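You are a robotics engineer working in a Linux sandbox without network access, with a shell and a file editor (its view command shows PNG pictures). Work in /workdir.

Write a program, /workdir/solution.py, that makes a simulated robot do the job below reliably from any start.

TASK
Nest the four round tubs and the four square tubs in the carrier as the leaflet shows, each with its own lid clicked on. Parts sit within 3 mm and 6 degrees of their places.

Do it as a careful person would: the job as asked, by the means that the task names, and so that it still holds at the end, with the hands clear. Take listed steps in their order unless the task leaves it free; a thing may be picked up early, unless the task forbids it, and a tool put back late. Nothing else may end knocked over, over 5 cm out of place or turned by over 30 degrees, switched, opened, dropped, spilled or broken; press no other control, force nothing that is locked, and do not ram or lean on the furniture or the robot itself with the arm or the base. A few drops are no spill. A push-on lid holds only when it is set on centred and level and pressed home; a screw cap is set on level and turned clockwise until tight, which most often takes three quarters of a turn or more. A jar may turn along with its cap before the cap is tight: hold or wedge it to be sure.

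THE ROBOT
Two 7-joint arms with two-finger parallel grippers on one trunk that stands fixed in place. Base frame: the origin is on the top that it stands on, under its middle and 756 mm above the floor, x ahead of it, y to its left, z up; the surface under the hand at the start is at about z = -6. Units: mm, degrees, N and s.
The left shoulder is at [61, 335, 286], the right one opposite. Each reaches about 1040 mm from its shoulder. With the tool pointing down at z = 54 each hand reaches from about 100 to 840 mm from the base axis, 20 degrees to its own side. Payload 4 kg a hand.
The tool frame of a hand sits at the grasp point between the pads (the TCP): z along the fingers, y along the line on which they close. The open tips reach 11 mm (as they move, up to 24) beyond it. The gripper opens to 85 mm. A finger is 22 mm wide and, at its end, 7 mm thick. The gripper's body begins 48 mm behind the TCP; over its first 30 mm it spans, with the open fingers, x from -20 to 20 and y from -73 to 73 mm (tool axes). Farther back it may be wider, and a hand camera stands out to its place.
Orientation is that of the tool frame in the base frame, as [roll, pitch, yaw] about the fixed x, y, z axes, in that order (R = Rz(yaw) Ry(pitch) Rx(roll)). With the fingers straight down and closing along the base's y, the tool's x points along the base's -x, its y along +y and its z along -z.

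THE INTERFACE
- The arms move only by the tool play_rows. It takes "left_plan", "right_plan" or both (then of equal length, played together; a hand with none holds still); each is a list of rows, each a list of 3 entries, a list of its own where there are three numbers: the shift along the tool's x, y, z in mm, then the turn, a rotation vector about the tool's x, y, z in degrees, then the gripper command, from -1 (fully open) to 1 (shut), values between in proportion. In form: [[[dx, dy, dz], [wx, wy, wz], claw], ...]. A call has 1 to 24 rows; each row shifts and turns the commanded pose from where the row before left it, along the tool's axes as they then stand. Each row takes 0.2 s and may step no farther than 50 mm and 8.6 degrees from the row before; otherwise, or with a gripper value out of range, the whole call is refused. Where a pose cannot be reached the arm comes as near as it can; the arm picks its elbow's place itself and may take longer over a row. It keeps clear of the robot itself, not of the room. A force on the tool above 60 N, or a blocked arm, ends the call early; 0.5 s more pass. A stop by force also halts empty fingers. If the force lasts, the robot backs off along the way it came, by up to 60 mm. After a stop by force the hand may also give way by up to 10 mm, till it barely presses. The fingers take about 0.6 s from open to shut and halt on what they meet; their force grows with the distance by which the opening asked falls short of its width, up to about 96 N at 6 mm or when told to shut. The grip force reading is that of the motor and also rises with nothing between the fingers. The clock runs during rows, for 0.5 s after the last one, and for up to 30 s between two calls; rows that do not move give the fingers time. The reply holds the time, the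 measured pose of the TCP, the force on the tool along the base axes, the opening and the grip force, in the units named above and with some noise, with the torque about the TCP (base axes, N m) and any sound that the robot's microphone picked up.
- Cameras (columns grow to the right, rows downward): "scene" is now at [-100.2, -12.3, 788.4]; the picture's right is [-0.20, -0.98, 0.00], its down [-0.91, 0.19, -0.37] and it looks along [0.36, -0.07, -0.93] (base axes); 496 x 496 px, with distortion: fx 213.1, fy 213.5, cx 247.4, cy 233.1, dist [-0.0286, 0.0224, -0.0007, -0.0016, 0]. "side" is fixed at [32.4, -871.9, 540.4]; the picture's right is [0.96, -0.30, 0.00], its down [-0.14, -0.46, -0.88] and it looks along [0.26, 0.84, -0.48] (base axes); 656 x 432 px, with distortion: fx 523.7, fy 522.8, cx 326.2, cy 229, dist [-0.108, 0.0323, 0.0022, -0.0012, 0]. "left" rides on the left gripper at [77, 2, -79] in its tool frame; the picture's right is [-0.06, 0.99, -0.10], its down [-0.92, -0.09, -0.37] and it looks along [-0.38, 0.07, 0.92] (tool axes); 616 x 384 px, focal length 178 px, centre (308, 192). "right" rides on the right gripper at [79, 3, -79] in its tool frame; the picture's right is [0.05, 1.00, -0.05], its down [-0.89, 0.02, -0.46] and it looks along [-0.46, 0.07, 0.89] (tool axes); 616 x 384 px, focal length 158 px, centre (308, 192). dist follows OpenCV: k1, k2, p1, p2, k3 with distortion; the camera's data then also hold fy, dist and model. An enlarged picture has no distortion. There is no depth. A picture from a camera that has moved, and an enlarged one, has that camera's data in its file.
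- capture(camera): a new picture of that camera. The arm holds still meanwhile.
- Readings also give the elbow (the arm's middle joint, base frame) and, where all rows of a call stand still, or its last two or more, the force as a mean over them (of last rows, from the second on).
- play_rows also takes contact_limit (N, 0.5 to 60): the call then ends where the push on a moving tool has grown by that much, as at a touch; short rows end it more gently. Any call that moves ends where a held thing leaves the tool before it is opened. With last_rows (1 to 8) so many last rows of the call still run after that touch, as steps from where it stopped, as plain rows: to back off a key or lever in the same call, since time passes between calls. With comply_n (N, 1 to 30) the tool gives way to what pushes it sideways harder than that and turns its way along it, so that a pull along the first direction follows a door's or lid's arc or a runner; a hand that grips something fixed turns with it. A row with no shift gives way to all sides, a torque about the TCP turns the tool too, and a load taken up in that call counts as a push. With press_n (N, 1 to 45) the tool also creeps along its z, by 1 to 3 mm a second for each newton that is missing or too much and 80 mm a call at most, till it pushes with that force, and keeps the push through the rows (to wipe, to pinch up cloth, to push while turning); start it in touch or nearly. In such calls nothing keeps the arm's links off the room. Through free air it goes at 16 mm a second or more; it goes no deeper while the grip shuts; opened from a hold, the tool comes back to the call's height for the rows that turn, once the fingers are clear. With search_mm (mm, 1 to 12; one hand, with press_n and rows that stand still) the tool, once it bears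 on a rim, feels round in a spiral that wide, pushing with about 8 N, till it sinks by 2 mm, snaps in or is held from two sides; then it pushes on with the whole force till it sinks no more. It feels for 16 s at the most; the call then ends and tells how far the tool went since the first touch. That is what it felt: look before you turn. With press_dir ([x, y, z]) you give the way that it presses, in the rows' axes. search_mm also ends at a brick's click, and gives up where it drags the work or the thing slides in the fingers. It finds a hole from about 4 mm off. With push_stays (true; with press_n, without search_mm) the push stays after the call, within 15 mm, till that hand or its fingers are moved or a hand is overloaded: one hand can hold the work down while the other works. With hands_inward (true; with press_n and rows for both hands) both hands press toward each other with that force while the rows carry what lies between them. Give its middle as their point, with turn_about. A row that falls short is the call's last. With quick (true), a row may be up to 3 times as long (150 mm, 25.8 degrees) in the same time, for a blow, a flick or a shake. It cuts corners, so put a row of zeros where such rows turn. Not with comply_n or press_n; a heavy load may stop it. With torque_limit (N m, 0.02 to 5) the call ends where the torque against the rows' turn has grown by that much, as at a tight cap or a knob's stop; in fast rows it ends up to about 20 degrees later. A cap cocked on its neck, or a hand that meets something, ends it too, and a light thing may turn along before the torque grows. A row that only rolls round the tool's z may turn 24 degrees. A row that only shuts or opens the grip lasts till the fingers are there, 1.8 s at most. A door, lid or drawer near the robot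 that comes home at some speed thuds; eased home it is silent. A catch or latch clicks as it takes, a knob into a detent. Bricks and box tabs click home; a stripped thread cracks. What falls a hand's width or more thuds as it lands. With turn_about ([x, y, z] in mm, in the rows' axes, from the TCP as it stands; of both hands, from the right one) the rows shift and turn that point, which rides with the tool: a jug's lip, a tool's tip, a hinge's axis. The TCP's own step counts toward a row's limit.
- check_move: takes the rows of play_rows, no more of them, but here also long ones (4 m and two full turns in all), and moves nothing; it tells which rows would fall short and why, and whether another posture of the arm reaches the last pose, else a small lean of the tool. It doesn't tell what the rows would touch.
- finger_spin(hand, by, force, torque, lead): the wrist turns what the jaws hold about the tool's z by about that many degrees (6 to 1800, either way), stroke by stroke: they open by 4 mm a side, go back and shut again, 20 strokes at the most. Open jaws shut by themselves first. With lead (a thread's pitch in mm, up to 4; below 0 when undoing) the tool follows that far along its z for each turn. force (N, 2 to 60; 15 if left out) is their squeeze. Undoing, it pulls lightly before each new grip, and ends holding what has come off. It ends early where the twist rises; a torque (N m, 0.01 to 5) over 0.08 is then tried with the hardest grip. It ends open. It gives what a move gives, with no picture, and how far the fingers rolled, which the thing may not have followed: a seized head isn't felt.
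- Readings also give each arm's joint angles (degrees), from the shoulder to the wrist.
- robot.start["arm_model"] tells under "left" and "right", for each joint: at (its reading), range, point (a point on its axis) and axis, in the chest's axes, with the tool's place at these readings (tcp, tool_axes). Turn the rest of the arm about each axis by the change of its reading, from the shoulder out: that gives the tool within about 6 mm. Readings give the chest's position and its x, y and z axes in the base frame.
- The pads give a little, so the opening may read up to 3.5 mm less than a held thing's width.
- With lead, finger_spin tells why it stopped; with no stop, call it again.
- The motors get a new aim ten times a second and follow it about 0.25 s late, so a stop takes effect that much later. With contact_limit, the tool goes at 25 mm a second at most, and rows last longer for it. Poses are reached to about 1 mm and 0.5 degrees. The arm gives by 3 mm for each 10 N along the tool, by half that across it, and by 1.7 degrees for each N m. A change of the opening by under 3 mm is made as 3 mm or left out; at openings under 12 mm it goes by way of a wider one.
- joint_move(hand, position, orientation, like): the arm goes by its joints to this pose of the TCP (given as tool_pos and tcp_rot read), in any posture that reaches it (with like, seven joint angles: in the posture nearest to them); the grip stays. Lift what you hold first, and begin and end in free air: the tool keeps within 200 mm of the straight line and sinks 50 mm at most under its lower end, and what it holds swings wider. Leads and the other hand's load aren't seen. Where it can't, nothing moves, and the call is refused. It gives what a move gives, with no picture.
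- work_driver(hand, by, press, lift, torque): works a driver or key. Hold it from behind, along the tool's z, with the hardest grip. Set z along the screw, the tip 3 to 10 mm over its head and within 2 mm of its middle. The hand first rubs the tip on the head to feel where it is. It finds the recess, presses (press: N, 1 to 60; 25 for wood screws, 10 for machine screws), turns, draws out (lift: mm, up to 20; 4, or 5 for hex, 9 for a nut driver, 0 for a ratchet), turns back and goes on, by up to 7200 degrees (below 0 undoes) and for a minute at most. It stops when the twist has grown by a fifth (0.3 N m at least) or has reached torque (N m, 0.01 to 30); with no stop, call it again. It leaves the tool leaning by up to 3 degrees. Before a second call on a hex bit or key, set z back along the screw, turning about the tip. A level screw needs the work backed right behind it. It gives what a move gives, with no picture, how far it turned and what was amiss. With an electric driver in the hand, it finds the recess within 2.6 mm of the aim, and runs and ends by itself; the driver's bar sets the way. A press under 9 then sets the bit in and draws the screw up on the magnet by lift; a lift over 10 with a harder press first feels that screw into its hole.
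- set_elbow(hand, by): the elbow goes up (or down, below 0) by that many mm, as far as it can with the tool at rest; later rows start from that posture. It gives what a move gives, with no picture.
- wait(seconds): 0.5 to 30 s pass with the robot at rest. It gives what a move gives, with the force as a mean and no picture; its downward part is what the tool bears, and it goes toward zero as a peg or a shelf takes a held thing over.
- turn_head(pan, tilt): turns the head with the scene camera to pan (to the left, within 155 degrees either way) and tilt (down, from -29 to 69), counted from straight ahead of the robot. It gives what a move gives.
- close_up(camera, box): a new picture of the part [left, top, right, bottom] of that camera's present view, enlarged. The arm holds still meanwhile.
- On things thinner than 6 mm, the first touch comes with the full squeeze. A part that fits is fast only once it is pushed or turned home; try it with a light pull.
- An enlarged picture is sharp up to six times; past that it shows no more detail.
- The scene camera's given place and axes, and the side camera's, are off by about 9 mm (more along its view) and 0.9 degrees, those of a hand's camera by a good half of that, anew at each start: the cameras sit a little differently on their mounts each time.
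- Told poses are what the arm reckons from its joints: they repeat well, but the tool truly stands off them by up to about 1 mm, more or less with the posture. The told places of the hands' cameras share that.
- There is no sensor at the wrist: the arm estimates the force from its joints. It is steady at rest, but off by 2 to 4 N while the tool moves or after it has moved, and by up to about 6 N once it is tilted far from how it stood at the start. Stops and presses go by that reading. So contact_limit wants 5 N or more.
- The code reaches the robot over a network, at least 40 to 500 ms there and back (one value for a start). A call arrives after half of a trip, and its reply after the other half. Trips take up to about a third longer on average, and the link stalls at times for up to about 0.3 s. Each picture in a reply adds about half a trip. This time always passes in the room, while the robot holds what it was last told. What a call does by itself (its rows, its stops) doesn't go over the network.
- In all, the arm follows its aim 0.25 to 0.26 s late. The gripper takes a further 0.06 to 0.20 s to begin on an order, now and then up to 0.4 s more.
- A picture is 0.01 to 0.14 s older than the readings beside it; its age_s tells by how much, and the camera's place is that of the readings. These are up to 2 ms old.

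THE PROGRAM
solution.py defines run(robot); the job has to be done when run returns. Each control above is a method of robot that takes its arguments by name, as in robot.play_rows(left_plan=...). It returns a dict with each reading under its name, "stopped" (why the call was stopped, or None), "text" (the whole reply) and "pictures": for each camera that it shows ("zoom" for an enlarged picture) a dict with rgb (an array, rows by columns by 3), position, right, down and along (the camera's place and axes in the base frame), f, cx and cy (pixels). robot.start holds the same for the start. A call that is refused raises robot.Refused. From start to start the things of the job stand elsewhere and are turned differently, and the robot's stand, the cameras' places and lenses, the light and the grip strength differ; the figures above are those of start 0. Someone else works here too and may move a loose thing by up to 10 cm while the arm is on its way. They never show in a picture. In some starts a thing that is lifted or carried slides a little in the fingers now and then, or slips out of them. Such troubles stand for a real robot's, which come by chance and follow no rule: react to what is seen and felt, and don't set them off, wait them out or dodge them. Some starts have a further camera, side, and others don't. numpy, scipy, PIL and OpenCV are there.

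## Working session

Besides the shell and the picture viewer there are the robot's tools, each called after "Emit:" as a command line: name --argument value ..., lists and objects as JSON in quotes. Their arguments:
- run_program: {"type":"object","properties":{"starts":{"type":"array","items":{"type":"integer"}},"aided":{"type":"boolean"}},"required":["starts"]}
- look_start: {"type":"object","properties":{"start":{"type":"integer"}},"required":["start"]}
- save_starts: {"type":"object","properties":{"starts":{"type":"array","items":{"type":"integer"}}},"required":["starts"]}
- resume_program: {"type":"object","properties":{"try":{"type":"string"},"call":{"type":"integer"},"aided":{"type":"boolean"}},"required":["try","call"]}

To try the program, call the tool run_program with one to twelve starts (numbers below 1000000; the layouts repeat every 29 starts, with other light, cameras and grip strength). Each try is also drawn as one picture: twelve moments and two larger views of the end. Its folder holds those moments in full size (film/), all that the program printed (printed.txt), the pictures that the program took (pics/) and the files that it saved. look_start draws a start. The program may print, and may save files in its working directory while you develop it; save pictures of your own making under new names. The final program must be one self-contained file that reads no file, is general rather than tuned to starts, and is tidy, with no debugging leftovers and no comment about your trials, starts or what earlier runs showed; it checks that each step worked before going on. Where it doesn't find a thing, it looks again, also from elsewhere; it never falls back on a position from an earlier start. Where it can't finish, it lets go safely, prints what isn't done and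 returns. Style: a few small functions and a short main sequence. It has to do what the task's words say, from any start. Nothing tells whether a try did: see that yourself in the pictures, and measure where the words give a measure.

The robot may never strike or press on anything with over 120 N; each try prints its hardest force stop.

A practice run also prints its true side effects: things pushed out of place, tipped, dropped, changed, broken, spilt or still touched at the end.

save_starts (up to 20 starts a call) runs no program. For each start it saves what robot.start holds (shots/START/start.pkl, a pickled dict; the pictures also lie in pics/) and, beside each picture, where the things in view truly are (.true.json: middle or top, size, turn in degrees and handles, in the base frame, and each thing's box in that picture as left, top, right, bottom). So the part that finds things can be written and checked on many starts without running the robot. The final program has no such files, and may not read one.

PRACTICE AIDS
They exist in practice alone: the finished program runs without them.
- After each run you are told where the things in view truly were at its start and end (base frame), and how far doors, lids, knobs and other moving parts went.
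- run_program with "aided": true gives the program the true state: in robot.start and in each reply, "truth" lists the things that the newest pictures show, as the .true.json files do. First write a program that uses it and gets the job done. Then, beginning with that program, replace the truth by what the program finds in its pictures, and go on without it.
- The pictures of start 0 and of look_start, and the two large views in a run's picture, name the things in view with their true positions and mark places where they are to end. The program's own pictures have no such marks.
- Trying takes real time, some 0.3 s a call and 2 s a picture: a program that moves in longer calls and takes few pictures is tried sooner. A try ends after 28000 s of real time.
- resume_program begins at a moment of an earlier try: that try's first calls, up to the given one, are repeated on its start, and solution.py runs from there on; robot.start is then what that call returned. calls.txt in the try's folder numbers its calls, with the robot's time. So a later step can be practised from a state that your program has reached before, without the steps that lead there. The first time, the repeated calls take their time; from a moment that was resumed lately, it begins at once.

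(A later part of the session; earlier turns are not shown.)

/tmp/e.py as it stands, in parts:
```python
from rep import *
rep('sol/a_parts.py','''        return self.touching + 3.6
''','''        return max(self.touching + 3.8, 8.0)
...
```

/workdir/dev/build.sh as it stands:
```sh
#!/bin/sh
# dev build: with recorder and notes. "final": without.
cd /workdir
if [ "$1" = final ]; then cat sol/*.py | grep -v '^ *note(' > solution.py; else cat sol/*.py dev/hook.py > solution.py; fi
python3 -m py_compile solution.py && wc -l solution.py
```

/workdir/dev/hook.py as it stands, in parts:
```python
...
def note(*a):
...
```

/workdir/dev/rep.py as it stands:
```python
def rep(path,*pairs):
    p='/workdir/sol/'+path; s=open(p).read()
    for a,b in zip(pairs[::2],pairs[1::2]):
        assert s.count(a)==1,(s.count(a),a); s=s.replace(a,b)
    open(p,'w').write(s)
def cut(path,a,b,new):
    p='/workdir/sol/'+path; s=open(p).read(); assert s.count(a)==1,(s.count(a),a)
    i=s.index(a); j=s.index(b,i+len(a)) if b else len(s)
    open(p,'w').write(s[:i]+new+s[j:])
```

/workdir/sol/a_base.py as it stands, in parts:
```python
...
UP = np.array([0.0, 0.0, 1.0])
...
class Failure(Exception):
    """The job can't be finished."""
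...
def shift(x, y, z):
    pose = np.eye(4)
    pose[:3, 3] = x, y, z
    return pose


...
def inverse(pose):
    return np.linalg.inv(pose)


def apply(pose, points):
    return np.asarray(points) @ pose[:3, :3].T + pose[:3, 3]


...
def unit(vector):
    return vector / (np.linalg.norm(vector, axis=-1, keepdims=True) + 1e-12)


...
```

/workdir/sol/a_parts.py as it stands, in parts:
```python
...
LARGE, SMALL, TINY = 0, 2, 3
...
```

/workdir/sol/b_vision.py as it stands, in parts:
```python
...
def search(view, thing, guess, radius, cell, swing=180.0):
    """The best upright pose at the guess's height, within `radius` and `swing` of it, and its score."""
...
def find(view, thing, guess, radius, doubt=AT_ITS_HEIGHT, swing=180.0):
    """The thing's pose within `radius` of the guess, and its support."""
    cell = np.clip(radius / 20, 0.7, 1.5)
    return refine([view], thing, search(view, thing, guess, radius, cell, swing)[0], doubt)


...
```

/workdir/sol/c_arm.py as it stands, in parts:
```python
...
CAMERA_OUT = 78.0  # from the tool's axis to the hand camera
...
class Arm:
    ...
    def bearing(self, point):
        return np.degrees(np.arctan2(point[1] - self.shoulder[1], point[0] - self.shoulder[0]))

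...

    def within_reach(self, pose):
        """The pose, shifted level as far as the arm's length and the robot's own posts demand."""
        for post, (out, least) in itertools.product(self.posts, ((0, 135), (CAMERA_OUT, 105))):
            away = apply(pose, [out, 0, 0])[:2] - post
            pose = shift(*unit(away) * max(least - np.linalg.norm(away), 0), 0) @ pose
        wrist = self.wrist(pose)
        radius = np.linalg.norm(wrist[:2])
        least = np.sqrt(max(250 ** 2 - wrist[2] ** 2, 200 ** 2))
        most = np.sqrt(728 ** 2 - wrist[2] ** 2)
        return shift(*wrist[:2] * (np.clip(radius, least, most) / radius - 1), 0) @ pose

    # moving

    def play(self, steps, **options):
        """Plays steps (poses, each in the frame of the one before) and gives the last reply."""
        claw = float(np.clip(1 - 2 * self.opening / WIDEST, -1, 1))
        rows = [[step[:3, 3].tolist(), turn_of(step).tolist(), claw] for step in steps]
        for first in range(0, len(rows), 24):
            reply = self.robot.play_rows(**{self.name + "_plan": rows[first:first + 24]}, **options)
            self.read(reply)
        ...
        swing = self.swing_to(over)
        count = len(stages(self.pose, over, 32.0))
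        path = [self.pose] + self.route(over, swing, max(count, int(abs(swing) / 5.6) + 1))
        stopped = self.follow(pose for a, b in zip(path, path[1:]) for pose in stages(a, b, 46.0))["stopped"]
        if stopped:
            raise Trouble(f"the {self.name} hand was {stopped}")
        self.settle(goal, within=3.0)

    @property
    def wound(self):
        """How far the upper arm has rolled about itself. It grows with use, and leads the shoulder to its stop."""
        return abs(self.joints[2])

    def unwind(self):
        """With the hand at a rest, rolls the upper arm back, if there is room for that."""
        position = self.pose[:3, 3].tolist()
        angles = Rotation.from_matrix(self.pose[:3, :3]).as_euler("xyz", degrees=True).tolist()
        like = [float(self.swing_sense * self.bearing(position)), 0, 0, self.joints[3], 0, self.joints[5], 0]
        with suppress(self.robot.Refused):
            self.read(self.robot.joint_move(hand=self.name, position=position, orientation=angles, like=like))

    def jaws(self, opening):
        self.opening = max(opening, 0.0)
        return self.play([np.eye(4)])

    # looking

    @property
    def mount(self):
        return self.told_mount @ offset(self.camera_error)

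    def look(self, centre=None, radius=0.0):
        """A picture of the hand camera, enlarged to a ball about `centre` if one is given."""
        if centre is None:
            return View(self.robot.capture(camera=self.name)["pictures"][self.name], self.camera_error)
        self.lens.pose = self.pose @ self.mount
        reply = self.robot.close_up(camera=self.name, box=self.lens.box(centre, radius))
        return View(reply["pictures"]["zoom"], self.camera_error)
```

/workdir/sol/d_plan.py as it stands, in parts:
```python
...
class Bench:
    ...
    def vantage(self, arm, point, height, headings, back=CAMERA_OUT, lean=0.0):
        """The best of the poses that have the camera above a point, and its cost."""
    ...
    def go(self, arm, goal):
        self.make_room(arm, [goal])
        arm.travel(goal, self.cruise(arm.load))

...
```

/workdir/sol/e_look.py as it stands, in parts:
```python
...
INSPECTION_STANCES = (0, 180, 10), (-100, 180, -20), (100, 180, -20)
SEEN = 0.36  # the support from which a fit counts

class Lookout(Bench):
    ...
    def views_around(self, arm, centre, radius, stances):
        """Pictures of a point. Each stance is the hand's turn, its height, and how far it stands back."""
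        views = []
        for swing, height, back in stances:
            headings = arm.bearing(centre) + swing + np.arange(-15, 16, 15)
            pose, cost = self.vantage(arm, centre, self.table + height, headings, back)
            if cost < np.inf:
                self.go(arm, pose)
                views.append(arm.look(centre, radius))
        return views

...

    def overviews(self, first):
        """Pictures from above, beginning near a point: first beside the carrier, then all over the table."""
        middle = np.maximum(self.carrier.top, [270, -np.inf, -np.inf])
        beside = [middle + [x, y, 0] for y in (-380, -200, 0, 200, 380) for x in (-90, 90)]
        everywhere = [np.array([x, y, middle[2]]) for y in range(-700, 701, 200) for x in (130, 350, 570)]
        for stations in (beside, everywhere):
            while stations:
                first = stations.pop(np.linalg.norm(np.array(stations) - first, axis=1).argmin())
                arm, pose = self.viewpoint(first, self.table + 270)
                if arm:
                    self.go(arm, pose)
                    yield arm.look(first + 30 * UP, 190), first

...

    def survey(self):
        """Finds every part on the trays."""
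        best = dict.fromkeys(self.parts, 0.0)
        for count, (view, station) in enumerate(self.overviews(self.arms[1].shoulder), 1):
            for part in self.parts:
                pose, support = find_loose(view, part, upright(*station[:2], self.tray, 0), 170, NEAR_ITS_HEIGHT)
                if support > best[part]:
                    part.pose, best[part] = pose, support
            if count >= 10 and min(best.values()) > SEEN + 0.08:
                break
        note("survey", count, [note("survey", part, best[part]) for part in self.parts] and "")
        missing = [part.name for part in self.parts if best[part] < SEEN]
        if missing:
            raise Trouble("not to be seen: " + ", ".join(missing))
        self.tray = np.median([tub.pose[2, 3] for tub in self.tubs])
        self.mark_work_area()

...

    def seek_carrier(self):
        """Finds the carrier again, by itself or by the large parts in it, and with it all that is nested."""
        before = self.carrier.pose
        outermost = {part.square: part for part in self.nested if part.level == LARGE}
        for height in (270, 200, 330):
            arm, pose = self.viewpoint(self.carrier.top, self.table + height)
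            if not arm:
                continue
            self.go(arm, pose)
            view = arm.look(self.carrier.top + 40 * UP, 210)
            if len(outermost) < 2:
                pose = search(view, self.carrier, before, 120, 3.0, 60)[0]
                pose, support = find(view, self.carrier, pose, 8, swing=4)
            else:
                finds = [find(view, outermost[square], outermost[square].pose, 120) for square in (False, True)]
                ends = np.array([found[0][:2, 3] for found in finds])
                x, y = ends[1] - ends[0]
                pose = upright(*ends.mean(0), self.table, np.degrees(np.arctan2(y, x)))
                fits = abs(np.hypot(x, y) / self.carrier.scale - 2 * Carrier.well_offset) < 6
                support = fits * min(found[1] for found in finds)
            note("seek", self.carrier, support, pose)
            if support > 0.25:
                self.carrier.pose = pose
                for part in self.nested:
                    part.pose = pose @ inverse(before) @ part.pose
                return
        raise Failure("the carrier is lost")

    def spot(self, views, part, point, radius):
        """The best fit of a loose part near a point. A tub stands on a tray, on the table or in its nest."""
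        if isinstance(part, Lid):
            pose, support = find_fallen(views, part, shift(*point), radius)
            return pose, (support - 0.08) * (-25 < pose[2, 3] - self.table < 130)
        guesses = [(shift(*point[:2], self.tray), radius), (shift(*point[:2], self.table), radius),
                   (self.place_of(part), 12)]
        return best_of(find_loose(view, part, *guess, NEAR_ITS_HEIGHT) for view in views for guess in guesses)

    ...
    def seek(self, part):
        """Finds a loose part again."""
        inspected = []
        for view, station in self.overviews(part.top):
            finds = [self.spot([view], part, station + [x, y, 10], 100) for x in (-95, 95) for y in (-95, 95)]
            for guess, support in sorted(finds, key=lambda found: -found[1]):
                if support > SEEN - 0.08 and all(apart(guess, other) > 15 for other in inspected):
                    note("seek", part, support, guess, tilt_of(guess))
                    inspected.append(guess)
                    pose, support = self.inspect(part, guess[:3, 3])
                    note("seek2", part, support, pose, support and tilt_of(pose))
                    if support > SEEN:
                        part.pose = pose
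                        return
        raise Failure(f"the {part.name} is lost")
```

```bash
cd /workdir && sed -i "s#'sol/a_parts#'a_parts#" /tmp/e.py && PYTHONPATH=dev python3 /tmp/e.py && python3 dev/laden.py
```

```text
015_start1 2:0.24/0.44 e1.4 a0.5 (0.06) | 2:0.28/0.49 e1.5 a0.5 (0.05) | 2:0.28/0.45 e1.7 a0.5 (0.06) | 2:0.28/0.47 e1.6 a0.6 (0.06) | 2:0.24/0.43 e1.2 a0.5 (0.06)
015_start12 2:0.32/0.42 e1.2 a0.9 (0.06)
015_start2 2:0.25/0.35 e1.1 a0.6 (0.12)
015_start3 2:0.24/0.49 e0.8 a-0.9 (0.15)
015_start4 2:0.35/0.36 e0.6 a0.7 (0.05) | 2:0.31/0.37 e0.7 a0.6 (0.05)
015_start8 2:0.23/0.38 e0.9 a-0.0 (0.04)
017_start12 2:0.35/0.45 e0.8 a0.5 (0.07)
017_start7 2:0.24/0.31 e1.8 a0.6 (0.16)
018_start21 2:0.28/0.33 e1.2 a-0.2 (0.10) | 2:0.28/0.35 e0.8 a-0.3 (0.12)
018_start22 2:0.23/0.36 e0.9 a-0.5 (0.11) | 2:0.22/0.36 e1.0 a-0.5 (0.10)
018_start26 2:0.29/0.34 e0.9 a0.3 (0.11) | 2:0.28/0.38 e0.6 a0.4 (0.11) | 2:0.30/0.33 e0.8 a0.3 (0.11) | 2:0.29/0.36 e0.6 a0.4 (0.11) | 2:0.30/0.33 e1.2 a0.3 (0.08)
018_start28 2:0.24/0.35 e1.2 a0.1 (0.09) | 2:0.27/0.37 e1.0 a0.1 (0.09) | 2:0.28/0.35 e0.5 a0.2 (0.10) | 2:0.19/0.31 e0.4 a0.2 (0.09) | 2:0.25/0.36 e0.9 a0.2 (0.09)
022_start1 2:0.27/0.39 e0.9 a-0.0 (0.05) | 2:0.24/0.38 e1.1 a0.1 (0.04) | 2:0.25/0.34 e0.8 a0.0 (0.06) | 2:0.25/0.33 e1.0 a0.0 (0.07) | 2:0.28/0.37 e1.0 a0.1 (0.07)
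022_start12 2:0.34/0.46 e0.9 a0.7 (0.06) | 2:0.33/0.49 e1.6 a0.7 (0.06) | 2:0.32/0.46 e1.7 a0.7 (0.07) | 2:0.31/0.45 e1.4 a0.7 (0.05) | 2:0.32/0.44 e1.3 a0.7 (0.05)
022_start22 2:0.22/0.41 e0.5 a-0.3 (0.11) | 2:0.21/0.40 e0.3 a-0.3 (0.11) | 2:0.22/0.36 e0.5 a-0.3 (0.05) | 2:0.26/0.35 e0.4 a-0.3 (0.10) | 2:0.20/0.37 e0.6 a-0.2 (0.09)
022_start26 2:0.30/0.41 e0.6 a0.4 (0.10) | 2:0.28/0.44 e0.6 a0.5 (0.13) | 2:0.31/0.39 e0.4 a0.5 (0.16)
022_start3 2:0.24/0.52 e0.5 a-0.7 (0.15) | 2:0.23/0.52 e0.4 a-0.7 (0.13) | 2:0.24/0.49 e0.3 a-0.8 (0.14) | 2:0.26/0.47 e0.3 a-0.8 (0.15) | 2:0.26/0.46 e0.1 a-0.7 (0.15)
022_start9 2:0.21/0.32 e1.2 a-0.4 (0.07) | 2:0.20/0.32 e1.1 a-0.5 (0.06) | 2:0.18/0.34 e0.9 a-0.5 (0.05) | 2:0.23/0.35 e0.8 a-0.5 (0.05) | 2:0.21/0.36 e0.8 a-0.4 (0.06)
```

```bash
cd /workdir && cat > /tmp/e.py <<'E'
from rep import *
cut('e_look.py','    def seek_carrier(self):','    def spot(','''    def seek_carrier(self):
        """Finds the carrier again, and with it all that is nested."""
        before = self.carrier.pose
        laden = Laden(self.carrier, {part.square: part for part in self.nested if part.level == LARGE})
        for height in (270, 330, 200):
            view = self.look_down(self.carrier.top, height, 210)
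            if view:
                pose, support = find(view, laden, search(view, laden, before, 130, 3.0, 70)[0], 8, swing=4)
                note("seek", self.carrier, support, pose)
                if support > 0.22:
                    self.carrier.pose = pose
                    for part in self.nested:
                        part.pose = pose @ inverse(before) @ part.pose
                    return
        raise Failure("the carrier is lost")

''')
cut('e_look.py','    def overviews(self, first):','    def survey(','''    @property
    def middle(self):
        """About the middle of the work area: the carrier, with a tray to either side."""
        return np.clip(self.carrier.top, [270, -np.inf, -np.inf], [380, np.inf, np.inf])

    def over_work(self, point):
        """The nearest point within the work area. Walls may stand beyond it."""
        room = np.array([150, 400, np.inf])
        return np.clip(point, self.middle - room, self.middle + room)

    def viewpoint(self, point, height):
        """The arm that best gets its camera above a point, and its pose there."""
        options = [(np.inf, None, None)]
        for arm in self.arms:
            headings = arm.bearing(point) + np.arange(-90, 91, 30)
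            pose, cost = self.vantage(arm, self.over_work(point), self.table + height, headings, back=50)
            options.append((cost + np.linalg.norm(point - arm.shoulder) / 50, arm, pose))
        return min(options, key=lambda option: option[0])[1:]

    def look_down(self, point, height, radius):
        """A picture of a point's surroundings, or None if no hand gets there."""
        arm, pose = self.viewpoint(point, height)
        if arm:
            self.go(arm, pose)
            return arm.look(point + 30 * UP, radius)
        return None

    def overviews(self, station):
        """Pictures from above, beginning near a point: first of the work area, then of what lies around it."""
        near = [self.middle + [x, y, 0] for y in (-380, -200, 0, 200, 380) for x in (-90, 90)]
        far = [self.middle + [x, y, 0] for y in range(-570, 571, 190) for x in (-200, 0, 230)]
        for stations in (near, far):
            while stations:
                station = stations.pop(np.linalg.norm(np.array(stations) - station, axis=1).argmin())
                view = self.look_down(station, 270, 190)
                if view:
                    yield view, station

''')
rep('e_look.py','pose, cost = self.vantage(arm, centre, self.table + height, headings, back)','pose, cost = self.vantage(arm, self.over_work(centre), self.table + height, headings, back)',
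'''                if support > SEEN - 0.08 and all(''','''                if support > GLIMPSED and all(''',
'''                    if support > SEEN:
                        part.pose = pose''','''                    if support > (GLIMPSED if isinstance(part, Lid) else SEEN):
                        part.pose = pose''',
'SEEN = 0.36  # the support from which a fit counts','SEEN, GLIMPSED = 0.36, 0.27  # the support from which a fit counts: of a thing in the open, and of one partly hidden')
cut('c_arm.py','    def within_reach(self, pose):','    # moving','''    def within_reach(self, pose):
        """The pose, shifted level as far as the arm's length and the robot's own posts demand."""
        for _ in range(2):
            for post, (out, least) in itertools.product(self.posts, ((0, 135), (CAMERA_OUT, 105))):
                away = apply(pose, [out, 0, 0])[:2] - post
                pose = shift(*unit(away) * max(least - np.linalg.norm(away), 0), 0) @ pose
            wrist = self.wrist(pose)
            radius = np.linalg.norm(wrist[:2])
            least = np.sqrt(max(250 ** 2 - wrist[2] ** 2, 200 ** 2))
            most = np.sqrt(728 ** 2 - wrist[2] ** 2)
            pose = shift(*wrist[:2] * (np.clip(radius, least, most) / radius - 1), 0) @ pose
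        return pose

''')
E
PYTHONPATH=dev python3 /tmp/e.py; cat dev/ends.py; python3 dev/ends.py 022; python3 - <<'E'
import json,glob
for d in sorted(glob.glob('/workdir/shots/*'),key=lambda d:int(d.split('/')[-1])):
    T={}
    for f in glob.glob(d+'/pics/*.true.json'):
        j=json.load(open(f))
        for t in (j if isinstance(j,list) else j.get('things',j)): T[t['name']]=t
    c=T['tub carrier']['centre']; P=[t['centre'] for n,t in T.items() if n.endswith(('tub','lid'))]
    print(d.split('/')[-1],c[:2],'x',min(p[0] for p in P),max(p[0] for p in P),'y',min(p[1] for p in P)-c[1],max(p[1] for p in P)-c[1],[ (n,t['tilt']) for n,t in T.items() if t.get('tilt',0)>2])
E
```

```text
exec(open('/workdir/dev/load.py').read())
import glob
rows=[];rel=[]
for f in sorted(sum((glob.glob(f'/workdir/runs/{p}*/shots.pkl') for p in sys.argv[1:]),[])):
    if 'Stopped' in open(f.replace('shots.pkl','printed.txt')).read(): continue
    T=pickle.load(open(f,'rb'))[-1]['truth']
    if not T: continue
    sc=true_scale(T); c=T['tub carrier']; P=upright(*c['centre'][:2],0,c['yaw'])
    for sq in (0,1):
        e=np.array([(apply(inverse(P),T[Tub(lv,sq).name]['centre'])-[(58 if sq else -58)*sc,0,0])[:2]*(1 if sq else -1) for lv in range(4)])
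        rows.append(e)
R=np.array(rows); print(len(R))
print('mean',R.mean(0).round(2).tolist()); print('rms vs well',np.sqrt((R**2).mean(0)).round(2).tolist())
print('rms vs large',np.sqrt(((R-R[:,:1])**2).mean(0)).round(2).tolist())
6
mean [[-0.43, -0.28], [-0.12, 0.33], [0.05, 0.2], [0.02, -0.19]]
rms vs well [[0.73, 0.81], [0.73, 1.13], [0.84, 1.05], [1.21, 1.07]]
rms vs large [[0.0, 0.0], [0.58, 1.08], [0.72, 1.15], [0.99, 0.72]]
0 [335.0, -76.0] x 221.0 447.0 y -378.0 401.0 []
1 [325.0, 194.0] x 172.0 483.0 y -407.0 475.0 []
2 [286.0, 257.0] x 109.0 426.0 y -422.0 424.0 []
3 [278.0, -30.0] x 197.0 517.0 y -414.0 348.0 []
4 [265.0, 275.0] x 142.0 385.0 y -408.0 389.0 []
5 [258.0, 274.0] x 113.0 430.0 y -389.0 441.0 []
6 [274.0, 371.0] x 140.0 397.0 y -414.0 350.0 []
7 [324.0, 226.0] x 195.0 484.0 y -389.0 422.0 []
8 [329.0, -77.0] x 232.0 464.0 y -454.0 419.0 []
9 [276.0, 31.0] x 196.0 479.0 y -394.0 401.0 []
10 [233.0, -169.0] x 170.0 468.0 y -406.0 398.0 []
11 [348.0, 14.0] x 226.0 452.0 y -388.0 426.0 []
12 [295.0, 269.0] x 130.0 411.0 y -453.0 436.0 []
13 [340.0, -91.0] x 161.0 436.0 y -412.0 474.0 []
14 [284.0, 139.0] x 202.0 538.0 y -317.0 450.0 []
15 [278.0, 247.0] x 159.0 400.0 y -411.0 428.0 []
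16 [320.0, -2.0] x 241.0 461.0 y -429.0 387.0 []
17 [296.0, 215.0] x 167.0 496.0 y -383.0 324.0 []
18 [374.0, 220.0] x 193.0 544.0 y -434.0 377.0 []
19 [374.0, -15.0] x 208.0 460.0 y -436.0 403.0 []
20 [255.0, 332.0] x 96.0 424.0 y -472.0 404.0 []
21 [214.0, -195.0] x 194.0 427.0 y -360.0 468.0 []
22 [338.0, 202.0] x 154.0 450.0 y -441.0 456.0 []
23 [260.0, 27.0] x 189.0 444.0 y -429.0 406.0 []
24 [331.0, 71.0] x 164.0 411.0 y -492.0 378.0 []
25 [263.0, -60.0] x 206.0 445.0 y -374.0 403.0 []
26 [358.0, -86.0] x 177.0 507.0 y -397.0 382.0 []
27 [292.0, 66.0] x 137.0 502.0 y -338.0 371.0 []
28 [301.0, 337.0] x 115.0 386.0 y -485.0 385.0 []
```

```bash
cd /workdir && dev/build.sh && python3 dev/offline.py 0 2 28 2>&1 | tail -4
```

```text
1600 solution.py
0 l r l l l r r r l l r r r l l+6>l t6
2 r l-12(21) l l>r l l-18>r l r r l>r r l-6>r l r l>r t12
28 l l-12(21) l l>r l l-6>r l l>r l l>r l r l l>r l>r t18
```

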